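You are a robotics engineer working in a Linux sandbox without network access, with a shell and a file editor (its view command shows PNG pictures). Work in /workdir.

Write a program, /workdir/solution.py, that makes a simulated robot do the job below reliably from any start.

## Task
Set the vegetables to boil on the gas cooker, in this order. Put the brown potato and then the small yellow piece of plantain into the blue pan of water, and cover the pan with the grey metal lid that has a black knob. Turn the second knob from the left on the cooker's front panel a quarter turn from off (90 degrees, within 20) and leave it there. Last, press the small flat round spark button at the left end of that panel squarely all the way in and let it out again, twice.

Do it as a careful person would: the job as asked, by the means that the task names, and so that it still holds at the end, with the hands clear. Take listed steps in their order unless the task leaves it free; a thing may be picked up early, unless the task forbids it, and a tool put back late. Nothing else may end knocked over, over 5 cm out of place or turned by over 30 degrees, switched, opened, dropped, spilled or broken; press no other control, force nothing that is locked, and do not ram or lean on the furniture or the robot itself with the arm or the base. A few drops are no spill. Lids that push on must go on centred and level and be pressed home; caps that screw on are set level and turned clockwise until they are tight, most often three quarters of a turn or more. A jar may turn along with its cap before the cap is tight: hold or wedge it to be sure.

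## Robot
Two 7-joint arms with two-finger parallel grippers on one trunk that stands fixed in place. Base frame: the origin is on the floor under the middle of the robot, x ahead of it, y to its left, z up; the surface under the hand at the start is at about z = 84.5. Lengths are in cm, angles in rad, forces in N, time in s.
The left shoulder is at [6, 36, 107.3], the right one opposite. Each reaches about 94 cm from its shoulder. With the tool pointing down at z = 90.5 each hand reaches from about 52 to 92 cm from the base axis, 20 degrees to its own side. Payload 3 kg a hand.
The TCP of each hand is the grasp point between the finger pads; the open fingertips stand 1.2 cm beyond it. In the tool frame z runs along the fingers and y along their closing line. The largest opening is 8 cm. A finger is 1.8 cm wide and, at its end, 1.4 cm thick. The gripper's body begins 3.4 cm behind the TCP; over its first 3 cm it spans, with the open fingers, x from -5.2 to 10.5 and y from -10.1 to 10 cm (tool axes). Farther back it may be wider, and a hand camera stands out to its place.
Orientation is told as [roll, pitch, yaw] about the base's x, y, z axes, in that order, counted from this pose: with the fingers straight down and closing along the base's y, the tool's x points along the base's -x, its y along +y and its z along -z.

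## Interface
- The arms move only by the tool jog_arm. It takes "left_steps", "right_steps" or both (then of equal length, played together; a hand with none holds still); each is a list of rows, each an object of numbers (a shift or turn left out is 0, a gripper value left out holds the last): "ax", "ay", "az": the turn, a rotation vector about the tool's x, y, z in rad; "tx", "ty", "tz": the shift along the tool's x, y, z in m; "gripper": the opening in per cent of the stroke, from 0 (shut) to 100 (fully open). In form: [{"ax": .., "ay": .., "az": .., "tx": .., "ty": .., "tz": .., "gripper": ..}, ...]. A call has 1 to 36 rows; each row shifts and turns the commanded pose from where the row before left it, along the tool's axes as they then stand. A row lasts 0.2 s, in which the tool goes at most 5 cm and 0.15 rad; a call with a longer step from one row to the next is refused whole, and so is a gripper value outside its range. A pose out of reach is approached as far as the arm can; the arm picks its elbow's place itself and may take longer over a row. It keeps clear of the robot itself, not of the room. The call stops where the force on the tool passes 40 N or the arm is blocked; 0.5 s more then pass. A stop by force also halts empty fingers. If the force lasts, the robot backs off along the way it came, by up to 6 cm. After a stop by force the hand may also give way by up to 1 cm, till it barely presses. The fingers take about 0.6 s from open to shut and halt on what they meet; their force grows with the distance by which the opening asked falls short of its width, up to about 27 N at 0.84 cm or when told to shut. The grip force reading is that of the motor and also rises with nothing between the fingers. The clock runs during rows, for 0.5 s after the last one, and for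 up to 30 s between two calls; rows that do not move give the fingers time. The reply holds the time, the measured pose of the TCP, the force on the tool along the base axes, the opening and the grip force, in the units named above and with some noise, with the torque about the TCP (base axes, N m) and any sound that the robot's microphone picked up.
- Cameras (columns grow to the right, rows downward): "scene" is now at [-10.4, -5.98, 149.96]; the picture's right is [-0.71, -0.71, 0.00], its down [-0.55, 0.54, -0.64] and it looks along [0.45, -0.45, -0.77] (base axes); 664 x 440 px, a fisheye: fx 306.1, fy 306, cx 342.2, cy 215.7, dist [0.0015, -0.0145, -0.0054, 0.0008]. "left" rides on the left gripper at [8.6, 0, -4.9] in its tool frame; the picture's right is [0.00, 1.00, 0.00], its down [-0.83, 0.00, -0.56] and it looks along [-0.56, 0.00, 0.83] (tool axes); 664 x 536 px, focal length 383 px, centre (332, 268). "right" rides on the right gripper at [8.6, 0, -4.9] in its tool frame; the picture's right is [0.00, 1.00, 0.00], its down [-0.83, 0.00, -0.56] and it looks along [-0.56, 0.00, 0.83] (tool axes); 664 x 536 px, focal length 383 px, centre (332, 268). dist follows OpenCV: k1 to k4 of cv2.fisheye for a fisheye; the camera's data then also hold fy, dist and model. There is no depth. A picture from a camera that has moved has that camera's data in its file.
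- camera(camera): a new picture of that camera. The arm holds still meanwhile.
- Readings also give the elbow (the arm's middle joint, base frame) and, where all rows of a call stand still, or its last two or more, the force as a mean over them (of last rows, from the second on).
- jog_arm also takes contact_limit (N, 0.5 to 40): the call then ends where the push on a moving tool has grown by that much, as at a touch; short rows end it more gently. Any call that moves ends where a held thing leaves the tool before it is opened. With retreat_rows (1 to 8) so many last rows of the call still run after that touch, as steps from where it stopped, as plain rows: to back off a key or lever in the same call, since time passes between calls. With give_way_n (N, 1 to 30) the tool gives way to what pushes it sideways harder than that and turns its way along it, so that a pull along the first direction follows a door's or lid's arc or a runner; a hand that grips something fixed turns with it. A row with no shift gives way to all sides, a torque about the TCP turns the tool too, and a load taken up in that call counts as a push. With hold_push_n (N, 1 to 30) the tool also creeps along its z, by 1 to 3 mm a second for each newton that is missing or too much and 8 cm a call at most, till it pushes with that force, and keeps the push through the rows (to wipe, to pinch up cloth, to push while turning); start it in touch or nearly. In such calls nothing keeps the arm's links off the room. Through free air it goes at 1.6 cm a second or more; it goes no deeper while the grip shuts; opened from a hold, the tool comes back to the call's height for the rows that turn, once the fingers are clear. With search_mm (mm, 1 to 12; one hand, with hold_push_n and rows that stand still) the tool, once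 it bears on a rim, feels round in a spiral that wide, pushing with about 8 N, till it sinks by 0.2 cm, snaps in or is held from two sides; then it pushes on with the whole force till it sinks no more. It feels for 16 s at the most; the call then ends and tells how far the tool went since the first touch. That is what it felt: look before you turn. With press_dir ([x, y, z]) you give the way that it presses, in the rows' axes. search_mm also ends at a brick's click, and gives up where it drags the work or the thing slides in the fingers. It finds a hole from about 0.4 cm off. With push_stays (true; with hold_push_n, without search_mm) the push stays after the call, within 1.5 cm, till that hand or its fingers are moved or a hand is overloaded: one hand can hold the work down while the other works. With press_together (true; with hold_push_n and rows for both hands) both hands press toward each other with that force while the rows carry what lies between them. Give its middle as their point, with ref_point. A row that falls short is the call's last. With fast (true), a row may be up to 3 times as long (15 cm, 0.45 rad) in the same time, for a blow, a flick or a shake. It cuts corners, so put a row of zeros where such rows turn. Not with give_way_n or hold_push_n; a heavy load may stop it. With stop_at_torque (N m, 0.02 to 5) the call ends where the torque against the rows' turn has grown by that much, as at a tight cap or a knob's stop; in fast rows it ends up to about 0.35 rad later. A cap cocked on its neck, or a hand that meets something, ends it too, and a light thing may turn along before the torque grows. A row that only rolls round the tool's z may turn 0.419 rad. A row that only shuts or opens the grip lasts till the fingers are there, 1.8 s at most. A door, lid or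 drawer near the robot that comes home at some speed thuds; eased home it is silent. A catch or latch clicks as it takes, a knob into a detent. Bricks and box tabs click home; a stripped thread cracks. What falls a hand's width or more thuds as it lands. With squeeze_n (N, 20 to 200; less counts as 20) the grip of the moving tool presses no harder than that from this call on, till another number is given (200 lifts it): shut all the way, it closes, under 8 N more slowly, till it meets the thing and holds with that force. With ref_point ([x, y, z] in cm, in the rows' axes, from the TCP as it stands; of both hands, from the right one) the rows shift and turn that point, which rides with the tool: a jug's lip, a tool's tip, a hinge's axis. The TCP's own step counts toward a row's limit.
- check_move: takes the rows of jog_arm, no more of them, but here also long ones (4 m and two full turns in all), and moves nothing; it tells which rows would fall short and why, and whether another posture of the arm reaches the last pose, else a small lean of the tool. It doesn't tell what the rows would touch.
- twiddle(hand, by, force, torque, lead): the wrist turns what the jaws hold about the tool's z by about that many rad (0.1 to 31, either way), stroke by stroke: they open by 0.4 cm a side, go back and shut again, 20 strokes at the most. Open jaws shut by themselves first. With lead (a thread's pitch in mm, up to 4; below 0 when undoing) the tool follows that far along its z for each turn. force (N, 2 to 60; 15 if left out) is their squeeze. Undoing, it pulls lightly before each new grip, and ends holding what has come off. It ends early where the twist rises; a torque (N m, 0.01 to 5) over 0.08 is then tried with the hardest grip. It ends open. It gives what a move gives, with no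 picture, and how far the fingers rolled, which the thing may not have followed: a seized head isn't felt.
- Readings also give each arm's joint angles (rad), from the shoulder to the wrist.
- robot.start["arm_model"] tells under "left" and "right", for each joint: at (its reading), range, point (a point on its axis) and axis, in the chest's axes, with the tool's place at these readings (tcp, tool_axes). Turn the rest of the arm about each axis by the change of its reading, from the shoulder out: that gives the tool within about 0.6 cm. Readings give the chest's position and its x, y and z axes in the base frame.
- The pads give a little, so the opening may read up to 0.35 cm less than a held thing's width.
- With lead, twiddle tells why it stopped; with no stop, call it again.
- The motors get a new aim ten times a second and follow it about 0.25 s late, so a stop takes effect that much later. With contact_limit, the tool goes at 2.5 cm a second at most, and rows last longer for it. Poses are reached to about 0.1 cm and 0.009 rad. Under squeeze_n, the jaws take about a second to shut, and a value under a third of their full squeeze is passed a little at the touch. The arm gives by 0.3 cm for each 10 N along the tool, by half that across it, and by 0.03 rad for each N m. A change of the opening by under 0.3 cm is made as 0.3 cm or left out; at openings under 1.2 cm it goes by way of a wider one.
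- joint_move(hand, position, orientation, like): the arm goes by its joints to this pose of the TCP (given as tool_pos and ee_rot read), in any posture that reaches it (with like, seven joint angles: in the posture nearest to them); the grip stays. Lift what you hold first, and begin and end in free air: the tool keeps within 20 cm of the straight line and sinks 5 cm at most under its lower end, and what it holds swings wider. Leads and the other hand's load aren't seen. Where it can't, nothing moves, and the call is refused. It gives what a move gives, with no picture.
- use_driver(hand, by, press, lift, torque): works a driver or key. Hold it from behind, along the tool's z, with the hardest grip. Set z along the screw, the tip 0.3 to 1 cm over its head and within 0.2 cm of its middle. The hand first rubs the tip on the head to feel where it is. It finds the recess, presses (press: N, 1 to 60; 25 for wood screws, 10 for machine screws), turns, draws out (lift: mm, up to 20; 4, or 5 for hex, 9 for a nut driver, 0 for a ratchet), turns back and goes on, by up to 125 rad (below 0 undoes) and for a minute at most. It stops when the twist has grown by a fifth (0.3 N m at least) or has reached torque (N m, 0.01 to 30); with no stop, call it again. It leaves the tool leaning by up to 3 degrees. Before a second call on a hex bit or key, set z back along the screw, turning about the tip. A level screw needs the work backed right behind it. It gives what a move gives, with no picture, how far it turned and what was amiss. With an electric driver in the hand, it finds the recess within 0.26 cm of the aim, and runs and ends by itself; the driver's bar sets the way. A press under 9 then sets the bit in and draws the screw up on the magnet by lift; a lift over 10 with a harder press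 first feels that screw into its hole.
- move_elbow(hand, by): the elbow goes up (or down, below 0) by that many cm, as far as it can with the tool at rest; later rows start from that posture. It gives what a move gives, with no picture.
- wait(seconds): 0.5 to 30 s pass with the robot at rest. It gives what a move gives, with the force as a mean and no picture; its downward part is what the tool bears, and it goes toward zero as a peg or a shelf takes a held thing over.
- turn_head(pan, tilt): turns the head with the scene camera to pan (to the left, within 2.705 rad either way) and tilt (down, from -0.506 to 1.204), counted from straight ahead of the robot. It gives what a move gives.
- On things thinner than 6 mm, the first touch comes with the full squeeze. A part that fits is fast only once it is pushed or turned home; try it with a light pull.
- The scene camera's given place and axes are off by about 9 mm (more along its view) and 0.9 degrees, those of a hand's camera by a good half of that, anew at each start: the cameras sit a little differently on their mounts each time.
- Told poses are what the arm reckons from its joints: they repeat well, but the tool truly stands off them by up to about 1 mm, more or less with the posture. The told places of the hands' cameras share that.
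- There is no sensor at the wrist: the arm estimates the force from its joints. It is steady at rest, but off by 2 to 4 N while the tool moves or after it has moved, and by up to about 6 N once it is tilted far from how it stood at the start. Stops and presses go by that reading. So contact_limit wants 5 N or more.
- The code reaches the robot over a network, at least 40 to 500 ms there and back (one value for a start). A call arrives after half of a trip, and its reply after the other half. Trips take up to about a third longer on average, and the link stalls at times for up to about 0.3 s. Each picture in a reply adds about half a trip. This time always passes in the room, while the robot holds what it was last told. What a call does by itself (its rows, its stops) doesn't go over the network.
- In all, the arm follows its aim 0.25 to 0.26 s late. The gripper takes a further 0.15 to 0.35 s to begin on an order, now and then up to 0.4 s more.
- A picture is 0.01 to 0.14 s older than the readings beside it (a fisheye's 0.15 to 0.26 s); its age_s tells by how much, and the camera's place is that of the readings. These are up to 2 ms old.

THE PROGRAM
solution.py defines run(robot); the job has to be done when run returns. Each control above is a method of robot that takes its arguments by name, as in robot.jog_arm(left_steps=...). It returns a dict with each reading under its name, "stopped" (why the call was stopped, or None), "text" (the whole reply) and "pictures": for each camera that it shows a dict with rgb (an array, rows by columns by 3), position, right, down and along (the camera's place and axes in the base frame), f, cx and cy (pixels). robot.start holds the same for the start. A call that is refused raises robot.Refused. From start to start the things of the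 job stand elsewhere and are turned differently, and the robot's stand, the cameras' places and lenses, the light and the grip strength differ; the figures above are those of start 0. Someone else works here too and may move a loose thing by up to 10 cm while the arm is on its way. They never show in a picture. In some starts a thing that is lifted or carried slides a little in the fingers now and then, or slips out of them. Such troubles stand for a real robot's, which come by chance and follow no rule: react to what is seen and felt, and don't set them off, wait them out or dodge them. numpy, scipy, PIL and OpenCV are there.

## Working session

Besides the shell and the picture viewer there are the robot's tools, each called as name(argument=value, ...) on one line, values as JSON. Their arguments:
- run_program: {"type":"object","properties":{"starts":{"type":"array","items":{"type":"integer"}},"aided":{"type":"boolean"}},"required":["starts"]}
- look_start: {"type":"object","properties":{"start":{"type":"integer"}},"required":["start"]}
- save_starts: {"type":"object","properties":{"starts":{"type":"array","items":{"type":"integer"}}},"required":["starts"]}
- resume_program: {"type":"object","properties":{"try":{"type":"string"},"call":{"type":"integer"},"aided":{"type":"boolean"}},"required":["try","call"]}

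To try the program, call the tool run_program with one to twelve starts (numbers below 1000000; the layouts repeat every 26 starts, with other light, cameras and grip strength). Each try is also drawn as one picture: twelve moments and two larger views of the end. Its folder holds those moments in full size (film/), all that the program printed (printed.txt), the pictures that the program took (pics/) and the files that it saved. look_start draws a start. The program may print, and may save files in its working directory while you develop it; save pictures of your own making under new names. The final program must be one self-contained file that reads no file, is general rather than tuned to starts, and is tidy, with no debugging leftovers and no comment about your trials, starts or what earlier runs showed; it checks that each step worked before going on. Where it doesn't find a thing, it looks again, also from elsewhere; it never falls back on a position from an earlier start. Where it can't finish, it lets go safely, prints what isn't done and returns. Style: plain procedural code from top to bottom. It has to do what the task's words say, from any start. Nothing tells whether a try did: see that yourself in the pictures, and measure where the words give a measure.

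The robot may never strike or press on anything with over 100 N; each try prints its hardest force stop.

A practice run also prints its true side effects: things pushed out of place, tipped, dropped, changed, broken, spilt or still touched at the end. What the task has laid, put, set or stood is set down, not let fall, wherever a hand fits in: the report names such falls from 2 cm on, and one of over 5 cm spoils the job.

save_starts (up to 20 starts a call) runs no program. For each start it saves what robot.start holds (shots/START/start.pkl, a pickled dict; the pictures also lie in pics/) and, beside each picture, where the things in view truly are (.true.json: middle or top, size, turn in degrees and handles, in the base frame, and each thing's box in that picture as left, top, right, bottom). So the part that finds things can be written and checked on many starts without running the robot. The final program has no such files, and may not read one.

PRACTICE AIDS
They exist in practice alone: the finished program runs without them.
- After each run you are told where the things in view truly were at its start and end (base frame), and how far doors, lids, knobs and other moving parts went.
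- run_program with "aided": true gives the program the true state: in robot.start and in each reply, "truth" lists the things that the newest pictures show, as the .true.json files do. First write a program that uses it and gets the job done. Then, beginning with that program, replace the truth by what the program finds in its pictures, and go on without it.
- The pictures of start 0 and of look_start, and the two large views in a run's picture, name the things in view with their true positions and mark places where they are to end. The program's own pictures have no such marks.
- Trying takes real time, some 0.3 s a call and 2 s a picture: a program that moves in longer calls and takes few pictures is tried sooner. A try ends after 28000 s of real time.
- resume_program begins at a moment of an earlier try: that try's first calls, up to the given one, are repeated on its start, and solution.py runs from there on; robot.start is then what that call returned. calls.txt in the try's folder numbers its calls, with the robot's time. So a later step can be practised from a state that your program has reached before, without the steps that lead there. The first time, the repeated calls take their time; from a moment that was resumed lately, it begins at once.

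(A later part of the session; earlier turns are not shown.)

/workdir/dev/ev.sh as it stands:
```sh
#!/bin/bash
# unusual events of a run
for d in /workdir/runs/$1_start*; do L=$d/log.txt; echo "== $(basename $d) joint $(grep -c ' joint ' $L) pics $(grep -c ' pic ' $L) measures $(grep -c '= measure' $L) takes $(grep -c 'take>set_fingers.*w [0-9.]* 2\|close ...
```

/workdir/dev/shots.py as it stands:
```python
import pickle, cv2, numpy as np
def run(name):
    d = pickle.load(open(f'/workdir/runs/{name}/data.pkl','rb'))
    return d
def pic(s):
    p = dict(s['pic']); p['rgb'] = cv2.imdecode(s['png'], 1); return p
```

run_program(starts=[402,403,404,405,406,407,408,409,410,411,412,413])

```text
start 402: the program ran to its end; ended at 316 s after 209 calls; force stops 0; side effects: none; picture: runs/138_start402/film.png
truly, at the start (base frame, cm): potato middle [56.8, 17.8, 91.2], turned 0.0 degrees; milk pan middle [72.0, -24.4, 91.9], turned -90.0 degrees; fried plantain piece middle [90.3, 17.0, 89.9], turned 174.0 degrees; pot lid middle [79.5, -41.0, 89.9], turned -90.0 degrees; front left ring knob middle [53.5, -23.7, 79.8], turned to 0.0 degrees (shut 0.0, open 150.0); spark button middle [54.3, -8.4, 79.6], slid to -0.0 (shut 0.0, open 0.3)
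truly, at the end (base frame, cm): milk pan middle [72.0, -24.3, 91.9], turned -90.0 degrees; pot lid middle [72.2, -17.3, 98.4], turned -91.0 degrees; front left ring knob middle [53.5, -23.7, 79.8], turned to 90.4 degrees (shut 0.0, open 150.0); spark button middle [54.3, -8.4, 79.6], slid to -0.0 (shut 0.0, open 0.3)
truly, parts that move: front left ring knob turns from 0 (shut) to 150 (open) degrees: 0 at the start, 0 to 90.4 on the way, 90.4 at the end; spark button slides from 0 (shut) to 3 (open) mm: -0 at the start, -0 to 3 on the way, -0 at the end; front right ring knob turns from 0 (shut) to 150 (open) degrees: 0 at the start, 0 to 0 on the way, 0 at the end; back left ring knob turns from 0 (shut) to 150 (open) degrees: 0 at the start, 0 to 0 on the way, 0 at the end; back right ring knob turns from 0 (shut) to 150 (open) degrees: 0 at the start, 0 to 0 on the way, 0 at the end; oven knob turns from 0 (shut) to 190 (open) degrees: 0 at the start, 0 to 0 on the way, 0 at the end; oven door turns from 0 (shut) to 88 (open) degrees: -0 at the start, -0 to -0 on the way, -0 at the end; hot tap turns from 0 (shut) to 120 (open) degrees: 0 at the start, 0 to 0 on the way, 0 at the end
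All steps are done.

start 403: the program ran to its end; ended at 309 s after 182 calls; force stops 0; side effects: none; picture: runs/138_start403/film.png
truly, at the start (base frame, cm): potato middle [96.0, -11.4, 91.2], turned 5.0 degrees; milk pan middle [77.0, -49.4, 91.9], turned -90.0 degrees; fried plantain piece middle [71.1, -18.8, 89.9], turned -82.0 degrees; pot lid middle [84.5, -66.0, 89.9], turned -90.0 degrees; front left ring knob middle [58.5, -48.7, 79.8], turned to 0.0 degrees (shut 0.0, open 150.0); spark button middle [59.3, -33.4, 79.6], slid to -0.0 (shut 0.0, open 0.3)
truly, at the end (base frame, cm): potato middle [75.2, -39.3, 90.4], turned -120.0 degrees; milk pan middle [77.0, -49.4, 91.9], turned -90.0 degrees; fried plantain piece middle [79.5, -44.7, 89.4], turned -147.0 degrees; pot lid middle [76.9, -42.6, 98.4], turned -90.0 degrees; front left ring knob middle [58.5, -48.7, 79.8], turned to 89.3 degrees (shut 0.0, open 150.0); spark button middle [59.3, -33.4, 79.6], slid to -0.0 (shut 0.0, open 0.3)
truly, parts that move: front left ring knob turns from 0 (shut) to 150 (open) degrees: 0 at the start, 0 to 89.3 on the way, 89.3 at the end; spark button slides from 0 (shut) to 3 (open) mm: -0 at the start, -0 to 3 on the way, -0 at the end; back right ring knob turns from 0 (shut) to 150 (open) degrees: 0 at the start, 0 to 0 on the way, 0 at the end; front right ring knob turns from 0 (shut) to 150 (open) degrees: 0 at the start, 0 to 0 on the way, 0 at the end; oven knob turns from 0 (shut) to 190 (open) degrees: 0 at the start, 0 to 0 on the way, 0 at the end; back left ring knob turns from 0 (shut) to 150 (open) degrees: 0 at the start, 0 to 0 on the way, 0 at the end; hot tap turns from 0 (shut) to 120 (open) degrees: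 0 at the start, 0 to 0 on the way, 0 at the end; oven door turns from 0 (shut) to 88 (open) degrees: -0 at the start, -0 to -0 on the way, -0 at the end
All steps are done.

start 404: the program ran to its end; ended at 286 s after 161 calls; force stops 0; side effects: none; picture: runs/138_start404/film.png
truly, at the start (base frame, cm): potato middle [90.6, 33.4, 91.2], turned -57.0 degrees; milk pan middle [77.0, -4.4, 91.9], turned -90.0 degrees; fried plantain piece middle [68.0, 39.0, 89.9], turned 35.0 degrees; pot lid middle [84.5, -21.0, 89.9], turned -90.0 degrees; front left ring knob middle [58.5, -3.7, 79.8], turned to 0.0 degrees (shut 0.0, open 150.0); spark button middle [59.3, 11.6, 79.6], slid to -0.0 (shut 0.0, open 0.3); burner cap middle [77.0, -21.0, 86.3], turned -90.0 degrees; pan support middle [88.5, -21.0, 86.1], turned -90.0 degrees
truly, at the end (base frame, cm): milk pan middle [77.0, -4.4, 91.9], turned -90.0 degrees; pot lid middle [76.9, 2.8, 98.4], turned -90.0 degrees; front left ring knob middle [58.5, -3.7, 79.8], turned to 90.3 degrees (shut 0.0, open 150.0); spark button middle [59.3, 11.6, 79.6], slid to -0.0 (shut 0.0, open 0.3); oven knob middle [58.5, -28.2, 79.8], turned to 0.0 degrees (shut 0.0, open 190.0); back right ring knob middle [58.5, -19.7, 79.8], turned to 0.0 degrees (shut 0.0, open 150.0)
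truly, parts that move: front left ring knob turns from 0 (shut) to 150 (open) degrees: 0 at the start, 0 to 90.3 on the way, 90.3 at the end; spark button slides from 0 (shut) to 3 (open) mm: -0 at the start, -0 to 3 on the way, -0 at the end; oven knob turns from 0 (shut) to 190 (open) degrees: 0 at the start, 0 to 0 on the way, 0 at the end; back right ring knob turns from 0 (shut) to 150 (open) degrees: 0 at the start, 0 to 0 on the way, 0 at the end; back left ring knob turns from 0 (shut) to 150 (open) degrees: 0 at the start, 0 to 0 on the way, 0 at the end; front right ring knob turns from 0 (shut) to 150 (open) degrees: 0 at the start, 0 to 0 on the way, 0 at the end; hot tap turns from 0 (shut) to 120 (open) degrees: 0 at the start, 0 to 0 on the way, 0 at the end; oven door turns from 0 (shut) to 88 (open) degrees: -0 at the start, -0 to -0 on the way, -0 at the end
All steps are done.

start 405: the program ran to its end; ended at 329 s after 196 calls; force stops 0; side effects: none; picture: runs/138_start405/film.png
truly, at the start (base frame, cm): potato middle [71.1, 16.3, 91.2], turned 42.0 degrees; milk pan middle [72.0, -14.4, 91.9], turned -90.0 degrees; fried plantain piece middle [90.1, 23.8, 89.9], turned 175.0 degrees; pot lid middle [79.5, -31.0, 89.9], turned -90.0 degrees; front left ring knob middle [53.5, -13.7, 79.8], turned to 0.0 degrees (shut 0.0, open 150.0); spark button middle [54.3, 1.6, 79.6], slid to -0.0 (shut 0.0, open 0.3); burner cap middle [72.0, -31.0, 86.3], turned -90.0 degrees
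truly, at the end (base frame, cm): milk pan middle [72.0, -14.4, 91.9], turned -90.0 degrees; pot lid middle [71.9, -7.5, 98.4], turned -90.0 degrees; front left ring knob middle [53.5, -13.7, 79.8], turned to 90.1 degrees (shut 0.0, open 150.0); spark button middle [54.3, 1.6, 79.6], slid to -0.0 (shut 0.0, open 0.3)
truly, parts that move: front left ring knob turns from 0 (shut) to 150 (open) degrees: 0 at the start, 0 to 90.1 on the way, 90.1 at the end; spark button slides from 0 (shut) to 3 (open) mm: -0 at the start, -0 to 3 on the way, -0 at the end; back left ring knob turns from 0 (shut) to 150 (open) degrees: 0 at the start, 0 to 0 on the way, 0 at the end; back right ring knob turns from 0 (shut) to 150 (open) degrees: 0 at the start, 0 to 0 on the way, 0 at the end; front right ring knob turns from 0 (shut) to 150 (open) degrees: 0 at the start, 0 to 0 on the way, 0 at the end; oven knob turns from 0 (shut) to 190 (open) degrees: 0 at the start, 0 to 0 on the way, 0 at the end; oven door turns from 0 (shut) to 88 (open) degrees: -0 at the start, -0 to -0 on the way, -0 at the end; coffee maker lid turns from 0 (shut) to 82 (open) degrees: 8.8 at the start, 8.8 to 8.8 on the way, 8.8 at the end
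All steps are done.

start 406: the program ran to its end; ended at 338 s after 220 calls; force stops 0; side effects: none; picture: runs/138_start406/film.png
truly, at the start (base frame, cm): potato middle [95.9, 27.9, 91.2], turned -65.0 degrees; milk pan middle [82.0, -14.4, 91.9], turned -90.0 degrees; fried plantain piece middle [74.7, 24.4, 89.9], turned 6.0 degrees; pot lid middle [89.5, -31.0, 89.9], turned -90.0 degrees; front left ring knob middle [63.5, -13.7, 79.8], turned to 0.0 degrees (shut 0.0, open 150.0); spark button middle [64.3, 1.6, 79.6], slid to -0.0 (shut 0.0, open 0.3); back right ring knob middle [63.5, -29.7, 79.8], turned to 0.0 degrees (shut 0.0, open 150.0); front right ring knob middle [63.5, -21.7, 79.8], turned to 0.0 degrees (shut 0.0, open 150.0); burner cap middle [82.0, -31.0, 86.3], turned -90.0 degrees; oven knob middle [63.5, -38.2, 79.8], turned to 0.0 degrees (shut 0.0, open 190.0)
truly, at the end (base frame, cm): potato middle [79.0, -6.5, 90.4], turned -82.0 degrees; milk pan middle [81.7, -14.0, 91.9], turned -91.0 degrees; pot lid middle [81.7, -7.1, 98.4], turned -89.0 degrees
truly, parts that move: front left ring knob turns from 0 (shut) to 150 (open) degrees: 0 at the start, 0 to 89.8 on the way, 89.8 at the end; spark button slides from 0 (shut) to 3 (open) mm: -0 at the start, -0 to 3 on the way, -0 at the end; back right ring knob turns from 0 (shut) to 150 (open) degrees: 0 at the start, 0 to 0 on the way, 0 at the end; front right ring knob turns from 0 (shut) to 150 (open) degrees: 0 at the start, 0 to 0 on the way, 0 at the end; oven knob turns from 0 (shut) to 190 (open) degrees: 0 at the start, 0 to 0 on the way, 0 at the end; back left ring knob turns from 0 (shut) to 150 (open) degrees: 0 at the start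, 0 to 0 on the way, 0 at the end; hot tap turns from 0 (shut) to 120 (open) degrees: 0 at the start, 0 to 0 on the way, 0 at the end; oven door turns from 0 (shut) to 88 (open) degrees: -0 at the start, -0 to -0 on the way, -0 at the end
All steps are done.

start 407: the program ran to its end; ended at 327 s after 192 calls; force stops 0; side effects: none; picture: runs/138_start407/film.png
truly, at the start (base frame, cm): potato middle [83.0, 17.3, 91.2], turned 9.0 degrees; milk pan middle [72.0, -14.4, 91.9], turned -90.0 degrees; fried plantain piece middle [59.9, 31.1, 89.9], turned 101.0 degrees; pot lid middle [79.5, -31.0, 89.9], turned -90.0 degrees; front left ring knob middle [53.5, -13.7, 79.8], turned to 0.0 degrees (shut 0.0, open 150.0); spark button middle [54.3, 1.6, 79.6], slid to -0.0 (shut 0.0, open 0.3); burner cap middle [72.0, -31.0, 86.3], turned -90.0 degrees; back right ring knob middle [53.5, -29.7, 79.8], turned to 0.0 degrees (shut 0.0, open 150.0); pan support middle [83.5, -31.0, 86.1], turned -90.0 degrees; front right ring knob middle [53.5, -21.7, 79.8], turned to 0.0 degrees (shut 0.0, open 150.0); oven knob middle [53.5, -38.2, 79.8], turned to 0.0 degrees (shut 0.0, open 190.0)
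truly, at the end (base frame, cm): milk pan middle [72.0, -14.4, 91.9], turned -90.0 degrees; pot lid middle [72.0, -7.2, 98.4], turned -90.0 degrees; front left ring knob middle [53.5, -13.7, 79.8], turned to 89.9 degrees (shut 0.0, open 150.0); spark button middle [54.3, 1.6, 79.6], slid to -0.0 (shut 0.0, open 0.3)
truly, parts that move: front left ring knob turns from 0 (shut) to 150 (open) degrees: 0 at the start, 0 to 89.9 on the way, 89.9 at the end; spark button slides from 0 (shut) to 3 (open) mm: -0 at the start, -0 to 3 on the way, -0 at the end; back right ring knob turns from 0 (shut) to 150 (open) degrees: 0 at the start, 0 to 0 on the way, 0 at the end; front right ring knob turns from 0 (shut) to 150 (open) degrees: 0 at the start, 0 to 0 on the way, 0 at the end; oven knob turns from 0 (shut) to 190 (open) degrees: 0 at the start, 0 to 0 on the way, 0 at the end; back left ring knob turns from 0 (shut) to 150 (open) degrees: 0 at the start, 0 to 0 on the way, 0 at the end; hot tap turns from 0 (shut) to 120 (open) degrees: 0 at the start, 0 to 0 on the way, 0 at the end; oven door turns from 0 (shut) to 88 (open) degrees: -0 at the start, -0 to -0 on the way, -0 at the end
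All steps are done.

start 408: the program ran to its end; ended at 376 s after 194 calls; force stops 0; side effects: none; picture: runs/138_start408/film.png
truly, at the start (base frame, cm): potato middle [78.1, 25.1, 91.2], turned -21.0 degrees; milk pan middle [72.0, -14.4, 91.9], turned -90.0 degrees; fried plantain piece middle [67.5, 26.8, 89.9], turned -64.0 degrees; pot lid middle [79.5, -31.0, 89.9], turned -90.0 degrees; front left ring knob middle [53.5, -13.7, 79.8], turned to 0.0 degrees (shut 0.0, open 150.0); spark button middle [54.3, 1.6, 79.6], slid to -0.0 (shut 0.0, open 0.3); burner cap middle [72.0, -31.0, 86.3], turned -90.0 degrees; front right ring knob middle [53.5, -21.7, 79.8], turned to 0.0 degrees (shut 0.0, open 150.0); back right ring knob middle [53.5, -29.7, 79.8], turned to 0.0 degrees (shut 0.0, open 150.0)
truly, at the end (base frame, cm): potato middle [72.8, -5.4, 90.5], turned -59.0 degrees; milk pan middle [72.0, -14.4, 91.9], turned -90.0 degrees; fried plantain piece middle [69.5, -9.4, 89.4], turned -110.0 degrees; pot lid middle [72.1, -7.2, 98.4], turned -90.0 degrees; front left ring knob middle [53.5, -13.7, 79.8], turned to 89.5 degrees (shut 0.0, open 150.0)
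truly, parts that move: front left ring knob turns from 0 (shut) to 150 (open) degrees: 0 at the start, 0 to 89.5 on the way, 89.5 at the end; spark button slides from 0 (shut) to 3 (open) mm: -0 at the start, -0 to 3 on the way, -0 at the end; front right ring knob turns from 0 (shut) to 150 (open) degrees: 0 at the start, 0 to 0 on the way, 0 at the end; back right ring knob turns from 0 (shut) to 150 (open) degrees: 0 at the start, 0 to 0 on the way, 0 at the end; back left ring knob turns from 0 (shut) to 150 (open) degrees: 0 at the start, 0 to 0 on the way, 0 at the end; oven knob turns from 0 (shut) to 190 (open) degrees: 0 at the start, 0 to 0 on the way, 0 at the end; oven door turns from 0 (shut) to 88 (open) degrees: -0 at the start, -0 to -0 on the way, -0 at the end; corner cupboard left door turns from 0 (shut) to 146 (open) degrees: 143 at the start, 143 to 143 on the way, 143 at the end
All steps are done.

start 409: the program ran to its end; ended at 294 s after 185 calls; force stops 0; side effects: none; picture: runs/138_start409/film.png
truly, at the start (base frame, cm): potato middle [90.8, -42.3, 91.2], turned -41.0 degrees; milk pan middle [47.8, -61.1, 91.9], turned -135.0 degrees; fried plantain piece middle [67.5, -38.5, 89.9], turned 79.0 degrees; pot lid middle [41.4, -78.1, 89.9], turned -135.0 degrees; front left ring knob middle [35.2, -47.5, 79.8], turned to 0.0 degrees (shut 0.0, open 150.0); spark button middle [46.6, -37.3, 79.6], slid to -0.0 (shut 0.0, open 0.3); front right ring knob middle [29.5, -53.2, 79.8], turned to 0.0 degrees (shut 0.0, open 150.0); back left ring knob middle [40.8, -41.8, 79.8], turned to 0.0 degrees (shut 0.0, open 150.0); burner cap middle [36.1, -72.8, 86.3], turned -135.0 degrees; back right ring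 knob middle [23.9, -58.8, 79.8], turned to 0.0 degrees (shut 0.0, open 150.0); pan support middle [60.9, -64.3, 86.1], turned -135.0 degrees
truly, at the end (base frame, cm): milk pan middle [47.8, -61.1, 91.9], turned -135.0 degrees; pot lid middle [52.9, -56.0, 98.4], turned -138.0 degrees; front left ring knob middle [35.2, -47.5, 79.8], turned to 89.5 degrees (shut 0.0, open 150.0); spark button middle [46.6, -37.3, 79.6], slid to -0.0 (shut 0.0, open 0.3); oven knob middle [17.9, -64.8, 79.8], turned to 0.0 degrees (shut 0.0, open 190.0)
truly, parts that move: front left ring knob turns from 0 (shut) to 150 (open) degrees: 0 at the start, 0 to 89.5 on the way, 89.5 at the end; spark button slides from 0 (shut) to 3 (open) mm: -0 at the start, -0 to 3 on the way, -0 at the end; front right ring knob turns from 0 (shut) to 150 (open) degrees: 0 at the start, 0 to 0 on the way, 0 at the end; back left ring knob turns from 0 (shut) to 150 (open) degrees: 0 at the start, 0 to 0 on the way, 0 at the end; back right ring knob turns from 0 (shut) to 150 (open) degrees: 0 at the start, 0 to 0 on the way, 0 at the end; oven knob turns from 0 (shut) to 190 (open) degrees: 0 at the start, 0 to 0 on the way, 0 at the end; hot tap turns from 0 (shut) to 120 (open) degrees: 0 at the start, 0 to 0 on the way, 0 at the end; oven door turns from 0 (shut) to 88 (open) degrees: -0 at the start, -0 to -0 on the way, -0 at the end
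All steps are done.

start 410: the program ran to its end; ended at 307 s after 190 calls; force stops 0; side effects: none; picture: runs/138_start410/film.png
truly, at the start (base frame, cm): potato middle [61.9, 27.0, 91.2], turned -14.0 degrees; milk pan middle [77.0, -9.4, 91.9], turned -90.0 degrees; fried plantain piece middle [93.0, 30.5, 89.9], turned 40.0 degrees; pot lid middle [84.5, -26.0, 89.9], turned -90.0 degrees; front left ring knob middle [58.5, -8.7, 79.8], turned to 0.0 degrees (shut 0.0, open 150.0); spark button middle [59.3, 6.6, 79.6], slid to -0.0 (shut 0.0, open 0.3); front right ring knob middle [58.5, -16.7, 79.8], turned to 0.0 degrees (shut 0.0, open 150.0); back right ring knob middle [58.5, -24.7, 79.8], turned to 0.0 degrees (shut 0.0, open 150.0)
truly, at the end (base frame, cm): potato middle [73.5, -2.0, 90.4], turned -75.0 degrees; milk pan middle [77.0, -9.4, 91.9], turned -90.0 degrees; fried plantain piece middle [78.3, -2.2, 89.4], turned 140.0 degrees; pot lid middle [76.8, -2.2, 98.4], turned -85.0 degrees; front left ring knob middle [58.5, -8.7, 79.8], turned to 90.1 degrees (shut 0.0, open 150.0)
truly, parts that move: front left ring knob turns from 0 (shut) to 150 (open) degrees: 0 at the start, 0 to 90.1 on the way, 90.1 at the end; spark button slides from 0 (shut) to 3 (open) mm: -0 at the start, -0 to 3 on the way, -0 at the end; front right ring knob turns from 0 (shut) to 150 (open) degrees: 0 at the start, 0 to 0 on the way, 0 at the end; back right ring knob turns from 0 (shut) to 150 (open) degrees: 0 at the start, 0 to 0 on the way, 0 at the end; tall wall cupboard door turns from 0 (shut) to 95 (open) degrees: 69 at the start, 69 to 69 on the way, 69 at the end; glass cupboard right door turns from 0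 (shut) to 120 (open) degrees: 84 at the start, 84 to 84 on the way, 84 at the end; oven knob turns from 0 (shut) to 190 (open) degrees: 0 at the start, 0 to 0 on the way, 0 at the end; back left ring knob turns from 0 (shut) to 150 (open) degrees: 0 at the start, 0 to 0 on the way, 0 at the end
All steps are done.

start 411: the program ran to its end; ended at 357 s after 195 calls; force stops 0; side effects: none; picture: runs/138_start411/film.png
truly, at the start (base frame, cm): potato middle [90.0, 20.4, 91.2], turned 155.0 degrees; milk pan middle [72.0, -14.4, 91.9], turned -90.0 degrees; fried plantain piece middle [76.8, 29.9, 89.9], turned -91.0 degrees; pot lid middle [79.5, -31.0, 89.9], turned -90.0 degrees; front left ring knob middle [53.5, -13.7, 79.8], turned to 0.0 degrees (shut 0.0, open 150.0); spark button middle [54.3, 1.6, 79.6], slid to -0.0 (shut 0.0, open 0.3); front right ring knob middle [53.5, -21.7, 79.8], turned to 0.0 degrees (shut 0.0, open 150.0); burner cap middle [72.0, -31.0, 86.3], turned -90.0 degrees; back right ring knob middle [53.5, -29.7, 79.8], turned to 0.0 degrees (shut 0.0, open 150.0); back left ring knob middle [53.5, -5.7, 79.8], turned to 0.0 degrees (shut 0.0, open 150.0)
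truly, at the end (base frame, cm): potato middle [73.1, -5.0, 90.4], turned 106.0 degrees; milk pan middle [72.0, -14.3, 91.9], turned -90.0 degrees; fried plantain piece middle [69.6, -9.3, 89.4], turned -142.0 degrees; pot lid middle [72.1, -7.2, 98.4], turned -90.0 degrees; front left ring knob middle [53.5, -13.7, 79.8], turned to 89.9 degrees (shut 0.0, open 150.0)
truly, parts that move: front left ring knob turns from 0 (shut) to 150 (open) degrees: 0 at the start, 0 to 89.9 on the way, 89.9 at the end; spark button slides from 0 (shut) to 3 (open) mm: -0 at the start, -0 to 3 on the way, -0 at the end; front right ring knob turns from 0 (shut) to 150 (open) degrees: 0 at the start, 0 to 0 on the way, 0 at the end; back right ring knob turns from 0 (shut) to 150 (open) degrees: 0 at the start, 0 to 0 on the way, 0 at the end; back left ring knob turns from 0 (shut) to 150 (open) degrees: 0 at the start, 0 to 0 on the way, 0 at the end; oven knob turns from 0 (shut) to 190 (open) degrees: 0 at the start, 0 to 0 on the way, 0 at the end; hot tap turns from 0 (shut) to 120 (open) degrees: 0 at the start, 0 to 0 on the way, 0 at the end; oven door turns from 0 (shut) to 88 (open) degrees: -0 at the start, -0 to -0 on the way, -0 at the end
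All steps are done.

start 412: the program ran to its end; ended at 307 s after 158 calls; force stops 0; side effects: none; picture: runs/138_start412/film.png
truly, at the start (base frame, cm): potato middle [89.3, 34.6, 91.2], turned 108.0 degrees; milk pan middle [72.0, -4.4, 91.9], turned -90.0 degrees; fried plantain piece middle [69.1, 28.1, 89.9], turned 139.0 degrees; pot lid middle [79.5, -21.0, 89.9], turned -90.0 degrees; front left ring knob middle [53.5, -3.7, 79.8], turned to 0.0 degrees (shut 0.0, open 150.0); spark button middle [54.3, 11.6, 79.6], slid to -0.0 (shut 0.0, open 0.3)
truly, at the end (base frame, cm): milk pan middle [72.0, -4.4, 91.9], turned -90.0 degrees; pot lid middle [72.2, 2.7, 98.4], turned -90.0 degrees; front left ring knob middle [53.5, -3.7, 79.8], turned to 90.1 degrees (shut 0.0, open 150.0); spark button middle [54.3, 11.6, 79.6], slid to -0.0 (shut 0.0, open 0.3); oven knob middle [53.5, -28.2, 79.8], turned to 0.0 degrees (shut 0.0, open 190.0); back right ring knob middle [53.5, -19.7, 79.8], turned to 0.0 degrees (shut 0.0, open 150.0)
truly, parts that move: front left ring knob turns from 0 (shut) to 150 (open) degrees: 0 at the start, 0 to 90.1 on the way, 90.1 at the end; spark button slides from 0 (shut) to 3 (open) mm: -0 at the start, -0 to 3 on the way, -0 at the end; oven knob turns from 0 (shut) to 190 (open) degrees: 0 at the start, 0 to 0 on the way, 0 at the end; back right ring knob turns from 0 (shut) to 150 (open) degrees: 0 at the start, 0 to 0 on the way, 0 at the end; front right ring knob turns from 0 (shut) to 150 (open) degrees: 0 at the start, 0 to 0 on the way, 0 at the end; back left ring knob turns from 0 (shut) to 150 (open) degrees: 0 at the start, 0 to 0 on the way, 0 at the end; hot tap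 turns from 0 (shut) to 120 (open) degrees: 0 at the start, 0 to 0 on the way, 0 at the end; oven door turns from 0 (shut) to 88 (open) degrees: -0 at the start, -0 to -0 on the way, -0 at the end
All steps are done.

start 413: the program ran to its end; ended at 314 s after 188 calls; force stops 0; side effects: none; picture: runs/138_start413/film.png
truly, at the start (base frame, cm): potato middle [71.8, 18.5, 91.2], turned -70.0 degrees; milk pan middle [72.0, -14.4, 91.9], turned -90.0 degrees; fried plantain piece middle [80.3, 14.5, 89.9], turned -15.0 degrees; pot lid middle [79.5, -31.0, 89.9], turned -90.0 degrees; front left ring knob middle [53.5, -13.7, 79.8], turned to 0.0 degrees (shut 0.0, open 150.0); spark button middle [54.3, 1.6, 79.6], slid to -0.0 (shut 0.0, open 0.3); burner cap middle [72.0, -31.0, 86.3], turned -90.0 degrees; back right ring knob middle [53.5, -29.7, 79.8], turned to 0.0 degrees (shut 0.0, open 150.0); front right ring knob middle [53.5, -21.7, 79.8], turned to 0.0 degrees (shut 0.0, open 150.0); oven knob middle [53.5, -38.2, 79.8], turned to 0.0 degrees (shut 0.0, open 190.0)
truly, at the end (base frame, cm): milk pan middle [72.0, -14.1, 91.9], turned -91.0 degrees; pot lid middle [72.0, -7.0, 98.4], turned -90.0 degrees; front left ring knob middle [53.5, -13.7, 79.8], turned to 90.0 degrees (shut 0.0, open 150.0); spark button middle [54.3, 1.6, 79.6], slid to -0.0 (shut 0.0, open 0.3)
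truly, parts that move: front left ring knob turns from 0 (shut) to 150 (open) degrees: 0 at the start, 0 to 90 on the way, 90 at the end; spark button slides from 0 (shut) to 3 (open) mm: -0 at the start, -0 to 3 on the way, -0 at the end; back right ring knob turns from 0 (shut) to 150 (open) degrees: 0 at the start, 0 to 0 on the way, 0 at the end; front right ring knob turns from 0 (shut) to 150 (open) degrees: 0 at the start, 0 to 0 on the way, 0 at the end; oven knob turns from 0 (shut) to 190 (open) degrees: 0 at the start, 0 to 0 on the way, 0 at the end; back left ring knob turns from 0 (shut) to 150 (open) degrees: 0 at the start, 0 to 0 on the way, 0 at the end; oven door turns from 0 (shut) to 88 (open) degrees: -0 at the start, -0 to -0 on the way, -0 at the end; corner cupboard left door turns from 0 (shut) to 146 (open) degrees: 143 at the start, 143 to 143 on the way, 143 at the end
All steps are done.
```

```bash
cd /workdir/dev; ./ev.sh 138 200 8; tail -5 /workdir/solution.py; cat w8.py
```

```text
== 138_start402 joint 71 pics 42 measures 5 takes 3 All steps are done.
   = sight plantain -> None cpu 0.1
95 t146 jog_a l locate>search>reach>jog [7.6, 34.0, 107.5] w 7.99 0.0 F [-0.5, 0.3, -1.9] 
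96 pic 22 left put_in_pan>locate>search>snap
100 pic 23 left put_in_pan>locate>search>snap
103 pic 24 left put_in_pan>locate>search>snap
115 pic 25 right put_in_pan>locate>search>snap
116 t175 jog_a r locate>search>reach>jog [34.8, -12.4, 107.2] w 7.96 0.0 F [-2.5, -1.3, 0.5] 
117 pic 26 right put_in_pan>locate>search>snap
== 138_start403 joint 40 pics 37 measures 5 takes 4 All steps are done.
== 138_start404 joint 44 pics 31 measures 4 takes 1 All steps are done.
== 138_start405 joint 76 pics 31 measures 4 takes 1 All steps are done.
== 138_start406 joint 50 pics 47 measures 7 takes 5 All steps are done.
11 pic 0 left survey>survey>search>snap
16 pic 1 left survey>survey>search>snap
   = still_there right plantain -> False cpu 0.1
144 t217 jog_a r move_lid>carry>jog [25.5, -22.1, 95.1] w 0.0 20.1 F [-0.5, 0.3, 0.6] STOP row 7 (right hand): the held thing left the tool; 
== 138_start407 joint 75 pics 31 measures 4 takes 3 All steps are done.
== 138_start408 joint 75 pics 31 measures 4 takes 1 All steps are done.
== 138_start409 joint 42 pics 37 measures 5 takes 4 All steps are done.
96 t146 jog_a r move_lid>carry>jog [24.6, -23.5, 93.9] w 0.0 18.2 F [1.5, 0.7, 0.3] STOP row 7 (right hand): the held thing left the tool; 
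== 138_start410 joint 47 pics 36 measures 5 takes 1 All steps are done.
114 t179 jog_a r move_lid>carry>jog [24.6, -22.6, 93.5] w 0.0 30.2 F [-0.5, -1.3, 2.1] STOP row 6 (right hand): the held thing left the tool; 
== 138_start411 joint 74 pics 32 measures 4 takes 3 All steps are done.
== 138_start412 joint 38 pics 31 measures 4 takes 1 All steps are done.
== 138_start413 joint 69 pics 31 measures 4 takes 1 All steps are done.
def run(robot):
    try: _plain_run(_Spy(robot))
    finally:
        start = {k: v for k, v in robot.start.items()}
        pickle.dump(dict(shots=_DEBUG["shots"], start=start), open("data.pkl", "wb"))
import shots, sheet, sys, glob, os
ims=[];T=[]
for d in sorted(glob.glob(f'/workdir/runs/{sys.argv[1]}_*')):
    D=shots.run(os.path.basename(d)); s=[s for s in D['shots'] if 'view_pan>' in s['tag']][-1]
    ims.append(shots.pic(s)['rgb'][...,::-1].copy()); T.append(os.path.basename(d))
sheet.sheet(ims,'/workdir/view/a.png',3 if len(ims)<7 else 4,420 if len(ims)<7 else 320,T)
```

```bash
cd /workdir/runs; for s in 406 409 410; do echo "=== $s"; grep -n -B9 -A8 "left the tool" 138_start$s/log.txt | grep -v "= glimpse\|= pan_rim" | cut -c1-220; done; echo; grep -c "left the tool" 13[1-8]_*/log.txt | grep -v ":0"; grep -h "left the tool" 13[1-8]_*/log.txt | cut -c1-170
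```

```text
=== 406
266-138 t208 jog_a r move_lid>take>set_fingers [24.8, -17.2, 99.8] w 5.5 0.1 F [-1.2, -0.3, 1.1] 
267-139 t209 jog_a r move_lid>take>jog [25.5, -17.3, 96.9] w 5.5 0.2 F [-2.1, 0.8, 1.3] 
268-140 pic 36 right cover_pan>move_lid>take>still_there>snap
270-   = sight lid -> {'place': [26.89, -17.2, 91.75]} cpu 0.0
271-   = still_there right lid -> True cpu 0.1
272-141 t213 jog_a r move_lid>take>jog [26.7, -17.3, 92.1] w 5.5 0.1 F [-0.3, -0.9, 1.9] 
273-142 t214 jog_a r move_lid>take>set_fingers [26.7, -17.3, 92.1] w 3.28 25.5 F [-0.2, -1.2, 1.8] 
274-143 t215 jog_a r move_lid>take>jog [26.7, -17.2, 92.8] w 3.28 25.8 F [-1.3, -2.1, -0.1] 
275:144 t217 jog_a r move_lid>carry>jog [25.5, -22.1, 95.1] w 0.0 20.1 F [-0.5, 0.3, 0.6] STOP stopped in row 7 (right hand): the held thing left the tool; the commanded pose is now the measured one
276-145 t218 jog_a r move_lid>carry>release>set_fingers [25.5, -22.0, 95.1] w 4.18 0.1 F [-0.8, -1.0, -0.1] 
277-146 t219 jog_a r move_lid>carry>release>jog [25.5, -22.1, 99.0] w 4.18 0.1 F [-0.1, -1.0, -1.3] 
278-147 t221 jog_a r move_lid>carry>release>set_fingers [25.5, -22.0, 99.0] w 7.97 0.1 F [-0.4, -0.6, -0.8] 
279-148 t224 joint r locate>inspect>look_round>reach_view>reach>travel [23.1, -17.8, 102.4] w 7.97 0.1 F [-0.9, 0.3, -1.1] 
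280-   = reach -> {'hand': 'right', 'cost': 0.0, 'total': 0.28} cpu 0.1
281-149 t225 jog_a r locate>inspect>look_round>jog [23.2, -17.8, 102.5] w 7.97 0.2 F [-1.4, -0.1, -0.7] 
282-150 pic 37 right cover_pan>locate>inspect>look_round>snap
=== 409
180-90 t137 jog_a r move_lid>take>set_fingers [26.3, -17.2, 100.1] w 5.47 0.0 F [-0.5, 2.2, -0.4] 
181-91 t138 jog_a r move_lid>take>jog [26.2, -17.2, 97.1] w 5.47 0.1 F [0.8, -1.9, 0.2] 
182-92 pic 26 right cover_pan>move_lid>take>still_there>snap
184-   = sight lid -> {'place': [26.69, -17.35, 91.76]} cpu 0.0
185-   = still_there right lid -> True cpu 0.1
186-93 t142 jog_a r move_lid>take>jog [26.3, -17.3, 92.1] w 5.47 0.1 F [0.2, -1.4, 2.1] 
187-94 t143 jog_a r move_lid>take>set_fingers [26.3, -17.3, 92.1] w 3.28 23.0 F [0.2, -1.4, 2.2] 
188-95 t144 jog_a r move_lid>take>jog [26.2, -17.1, 92.9] w 3.28 22.7 F [1.2, -0.8, 0.3] 
189:96 t146 jog_a r move_lid>carry>jog [24.6, -23.5, 93.9] w 0.0 18.2 F [1.5, 0.7, 0.3] STOP stopped in row 7 (right hand): the held thing left the tool; the commanded pose is now the measured one
190-97 t148 jog_a r move_lid>carry>release>set_fingers [24.5, -23.5, 93.9] w 4.21 0.1 F [1.6, 0.6, 0.8] 
191-98 t149 jog_a r move_lid>carry>release>jog [24.6, -23.5, 99.0] w 4.21 0.1 F [1.0, -0.9, -0.2] 
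192-99 t150 jog_a r move_lid>carry>release>set_fingers [24.6, -23.5, 99.0] w 7.99 0.0 F [1.2, -0.9, 0.3] 
193-100 t153 jog_a r locate>inspect>look_round>reach_view>reach>jog [23.1, -18.9, 102.5] w 7.99 0.0 F [0.5, 0.2, 2.5] 
194-   = reach -> {'hand': 'right', 'cost': 0.0, 'total': 0.48} cpu 0.1
195-101 t154 jog_a r locate>inspect>look_round>jog [23.2, -18.8, 102.5] w 7.99 0.1 F [0.0, 1.2, 0.7] 
196-102 pic 27 right cover_pan>locate>inspect>look_round>snap
=== 410
196-108 t169 jog_a r move_lid>take>set_fingers [25.9, -17.5, 100.2] w 5.51 0.0 F [0.7, -0.6, -0.6] 
197-109 t171 jog_a r move_lid>take>jog [26.0, -17.7, 97.1] w 5.51 0.2 F [0.0, -0.8, 1.2] 
198-110 pic 25 right cover_pan>move_lid>take>still_there>snap
200-   = sight lid -> {'place': [26.01, -18.05, 91.87]} cpu 0.0
201-   = still_there right lid -> True cpu 0.1
202-111 t174 jog_a r move_lid>take>jog [26.0, -17.6, 92.2] w 5.51 0.0 F [0.2, -1.2, -1.2] 
203-112 t176 jog_a r move_lid>take>set_fingers [25.9, -17.5, 92.2] w 3.26 39.0 F [0.8, -1.8, -1.2] 
204-113 t177 jog_a r move_lid>take>jog [25.9, -17.5, 93.0] w 3.26 38.4 F [1.0, -2.6, -2.0] 
205:114 t179 jog_a r move_lid>carry>jog [24.6, -22.6, 93.5] w 0.0 30.2 F [-0.5, -1.3, 2.1] STOP stopped in row 6 (right hand): the held thing left the tool; the commanded pose is now the measured one
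206-115 t180 jog_a r move_lid>carry>release>set_fingers [24.6, -22.6, 93.5] w 4.22 0.0 F [0.2, -1.1, -0.3] 
207-116 t181 jog_a r move_lid>carry>release>jog [24.6, -22.7, 99.0] w 4.22 0.1 F [1.1, -1.1, 0.0] 
208-117 t182 jog_a r move_lid>carry>release>set_fingers [24.6, -22.7, 99.1] w 7.99 0.1 F [1.0, -1.3, 0.3] 
209-118 t188 jog_a r locate>inspect>look_round>reach_view>reach>jog [22.1, -18.4, 102.7] w 7.99 0.0 F [-0.8, -1.2, 0.6] 
210-   = reach -> {'hand': 'right', 'cost': 0.0, 'total': 0.61} cpu 0.1
211-119 t188 jog_a r locate>inspect>look_round>jog [22.0, -18.5, 102.6] w 7.99 0.1 F [-0.4, -0.8, 1.6] 
212-120 pic 26 right cover_pan>locate>inspect>look_round>snap

131_start334/log.txt:1
138_start406/log.txt:1
138_start409/log.txt:1
138_start410/log.txt:1
98 t138 jog_a l take>close_gently>set_fingers [15.7, 32.1, 91.1] w 3.1 0.1 F [0.7, 0.2, 0.1] STOP stopped in row 1 (left hand): the held thing left the tool; the commande
144 t217 jog_a r move_lid>carry>jog [25.5, -22.1, 95.1] w 0.0 20.1 F [-0.5, 0.3, 0.6] STOP stopped in row 7 (right hand): the held thing left the tool; the commanded pose
96 t146 jog_a r move_lid>carry>jog [24.6, -23.5, 93.9] w 0.0 18.2 F [1.5, 0.7, 0.3] STOP stopped in row 7 (right hand): the held thing left the tool; the commanded pose i
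114 t179 jog_a r move_lid>carry>jog [24.6, -22.6, 93.5] w 0.0 30.2 F [-0.5, -1.3, 2.1] STOP stopped in row 6 (right hand): the held thing left the tool; the commanded pos
```

```bash
cd /workdir/dev; python w8.py 138
```

```text
(no output)
```

View /workdir/view/a.png

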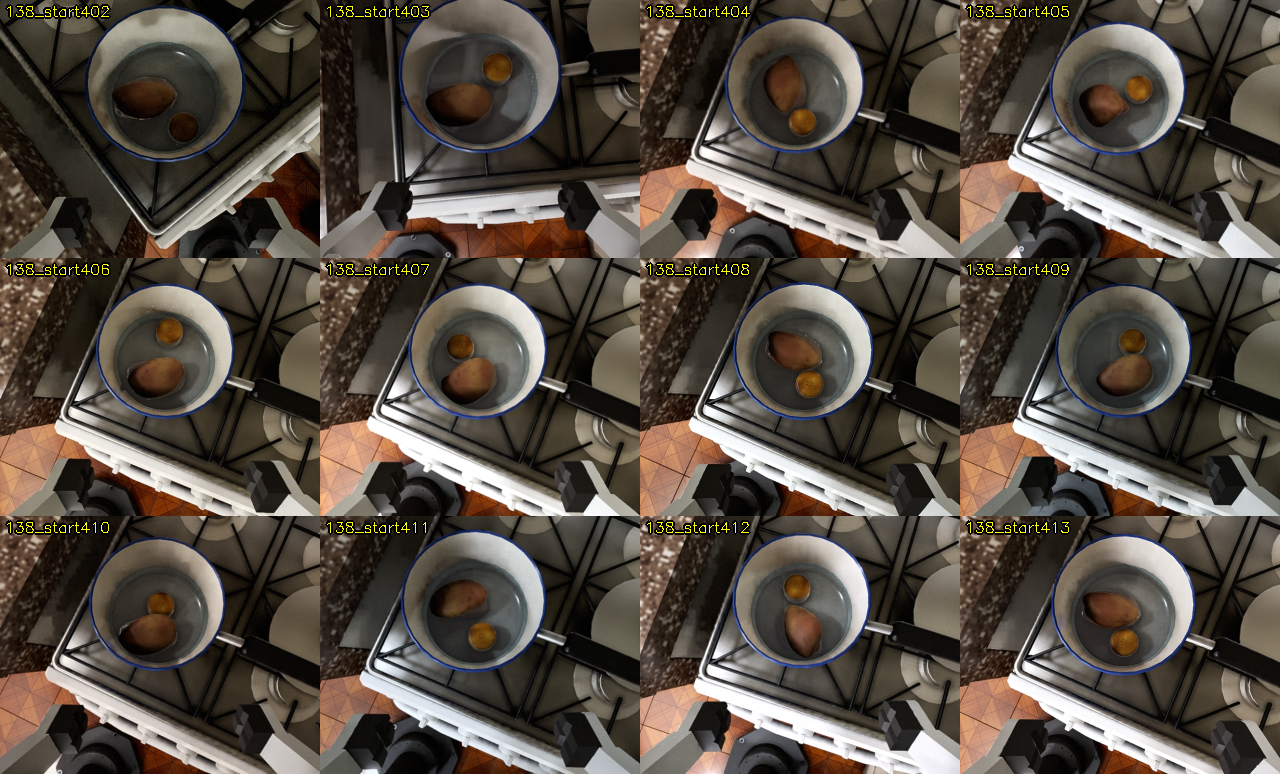

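```bash
cd /workdir/runs; echo "all lid slips in logs:"; grep -H "left the tool" */log.txt | grep -i "lid" | cut -c1-190; echo; echo "number of logs with lid takes: $(grep -l 'move_lid>take' */log.txt | wc -l)"; echo; for d in 134_* 137_* 138_*; do echo "$d $(grep 'measure lid' $d/log.txt | head -1 | cut -c20-70) $(grep 'move_lid>take>set_fingers' $d/log.txt | sed -n 2p | cut -d' ' -f4,6-12)"; done
```

```text
all lid slips in logs:
010_start16/log.txt:90 t123 jog_a r move_lid>jog [24.3, -23.6, 93.6] w 0.0 18.8 F [-0.6, -0.1, 0.0] STOP stopped in row 5 (right hand): the held thing left the tool; the commanded pose is no
138_start406/log.txt:144 t217 jog_a r move_lid>carry>jog [25.5, -22.1, 95.1] w 0.0 20.1 F [-0.5, 0.3, 0.6] STOP stopped in row 7 (right hand): the held thing left the tool; the commanded pos
138_start409/log.txt:96 t146 jog_a r move_lid>carry>jog [24.6, -23.5, 93.9] w 0.0 18.2 F [1.5, 0.7, 0.3] STOP stopped in row 7 (right hand): the held thing left the tool; the commanded pose 
138_start410/log.txt:114 t179 jog_a r move_lid>carry>jog [24.6, -22.6, 93.5] w 0.0 30.2 F [-0.5, -1.3, 2.1] STOP stopped in row 6 (right hand): the held thing left the tool; the commanded po

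number of logs with lid takes: 110

134_start338  {'place': [26.09, -17.29, 91.66], 'closing': None} r [26.0, -17.3, 92.0] w 3.25 19.9 F
134_start339  {'place': [25.9, -17.99, 91.68], 'closing': None}  r [25.8, -18.0, 92.0] w 3.23 28.2 F
134_start340  {'place': [26.4, -17.42, 91.71], 'closing': None}  r [26.3, -17.4, 92.0] w 3.25 35.0 F
134_start341  {'place': [26.55, -17.18, 91.65], 'closing': None} r [26.6, -17.2, 92.0] w 3.25 44.1 F
134_start342  {'place': [25.89, -17.21, 91.62], 'closing': None} r [25.9, -17.3, 92.0] w 3.23 36.8 F
134_start343  {'place': [26.32, -17.51, 91.71], 'closing': None} r [26.3, -17.5, 92.0] w 3.24 34.9 F
134_start344  
134_start345  {'place': [26.46, -17.19, 91.74], 'closing': None} r [26.5, -17.3, 92.0] w 3.25 25.4 F
134_start346  {'place': [26.64, -17.3, 91.75], 'closing': None}  r [26.6, -17.2, 92.1] w 3.23 44.1 F
134_start347  {'place': [25.97, -17.47, 91.67], 'closing': None} r [26.0, -17.4, 92.0] w 3.26 32.9 F
134_start348  {'place': [25.94, -17.06, 91.79], 'closing': None} r [26.0, -17.1, 92.1] w 3.26 25.9 F
134_start349  {'place': [25.91, -17.37, 91.7], 'closing': None}  r [25.9, -17.3, 92.0] w 3.23 44.2 F
137_start344  {'place': [26.39, -17.45, 91.66], 'closing': None} r [26.4, -17.4, 92.0] w 3.25 37.8 F
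137_start357  {'place': [26.15, -17.09, 91.73], 'closing': None} r [26.1, -17.1, 92.0] w 3.23 41.5 F
137_start364  {'place': [26.05, -17.19, 91.71], 'closing': None} r [26.1, -17.2, 92.1] w 3.27 24.0 F
137_start365  {'place': [26.18, -17.25, 91.74], 'closing': None} r [26.2, -17.2, 92.1] w 3.24 34.7 F
137_start374  {'place': [25.88, -17.18, 91.75], 'closing': None} r [25.7, -17.2, 92.1] w 3.27 20.3 F
137_start390  {'place': [25.76, -17.24, 91.81], 'closing': None} r [25.8, -17.2, 92.0] w 3.24 40.2 F
138_start402  {'place': [26.6, -17.5, 91.73], 'closing': None} c r [26.6, -17.5, 92.0] w 3.26 21.7 F
138_start403  {'place': [26.09, -17.57, 91.9], 'closing': None}  r [26.2, -17.6, 92.1] w 3.26 27.3 F
138_start404  {'place': [26.13, -17.23, 91.78], 'closing': None} r [26.2, -17.2, 92.0] w 3.27 31.8 F
138_start405  {'place': [25.7, -17.28, 91.86], 'closing': None}  r [25.6, -17.3, 92.1] w 3.24 30.5 F
138_start406  {'place': [26.75, -17.21, 91.75], 'closing': None} r [26.7, -17.3, 92.1] w 3.28 25.5 F
138_start407  {'place': [26.48, -17.24, 91.86], 'closing': None} r [26.4, -17.3, 92.1] w 3.25 21.7 F
138_start408  {'place': [26.1, -17.42, 91.69], 'closing': None}  r [26.1, -17.5, 91.9] w 3.23 34.2 F
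138_start409  {'place': [26.22, -17.21, 91.76], 'closing': None} r [26.3, -17.3, 92.1] w 3.28 23.0 F
138_start410  {'place': [25.94, -17.56, 91.87], 'closing': None} r [25.9, -17.5, 92.2] w 3.26 39.0 F
138_start411  {'place': [25.71, -17.06, 91.8], 'closing': None}  r [25.7, -17.1, 92.0] w 3.25 22.9 F
138_start412  {'place': [25.93, -17.56, 91.74], 'closing': None} r [25.9, -17.6, 92.0] w 3.23 43.6 F
138_start413  {'place': [26.28, -17.26, 91.71], 'closing': None} r [26.3, -17.2, 91.9] w 3.22 36.2 F
```

```bash
cd /workdir/runs; for s in 406 409 410; do grep "measure lid\|pan_handle" 138_start$s/log.txt | cut -c1-120; echo; done; grep -h "left the tool" */log.txt | awk '{print $5}' | sort | uniq -c
```

```text
   = pan_handle -> [-0.0, -1.0, 0.0] cpu 0.1
   = pan_handle -> [-0.0, -1.0, 0.0] cpu 0.1
   = pan_handle -> [-0.0, -1.0, 0.0] cpu 0.1
   = measure lid -> {'place': [26.75, -17.21, 91.75], 'closing': None} cpu 0.0
   = measure lid -> {'place': [26.66, -21.84, 91.74], 'closing': None} cpu 0.0
   = measure lid -> {'place': [19.03, 6.67, 100.23], 'closing': None} cpu 0.0

   = pan_handle -> [-0.69, -0.72, 0.0] cpu 0.1
   = pan_handle -> [-0.69, -0.72, 0.0] cpu 0.1
   = pan_handle -> [-0.69, -0.72, 0.0] cpu 0.1
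   = measure lid -> {'place': [26.22, -17.21, 91.76], 'closing': None} cpu 0.0
   = measure lid -> {'place': [25.07, -22.07, 91.71], 'closing': None} cpu 0.0
   = measure lid -> {'place': [18.8, 6.58, 100.1], 'closing': None} cpu 0.0

   = pan_handle -> [-0.0, -1.0, 0.0] cpu 0.1
   = pan_handle -> [-0.0, -1.0, 0.0] cpu 0.1
   = pan_handle -> [0.03, -1.0, 0.0] cpu 0.1
   = measure lid -> {'place': [25.94, -17.56, 91.87], 'closing': None} cpu 0.0
   = measure lid -> {'place': [25.55, -20.84, 91.89], 'closing': None} cpu 0.0
   = measure lid -> {'place': [18.39, 6.26, 100.28], 'closing': None} cpu 0.0

      2 0.9
      1 jog
      1 lower_into_pan>reach>jog
      3 move_lid>carry>jog
      1 move_lid>jog
      4 take>close_gently>set_fingers
```

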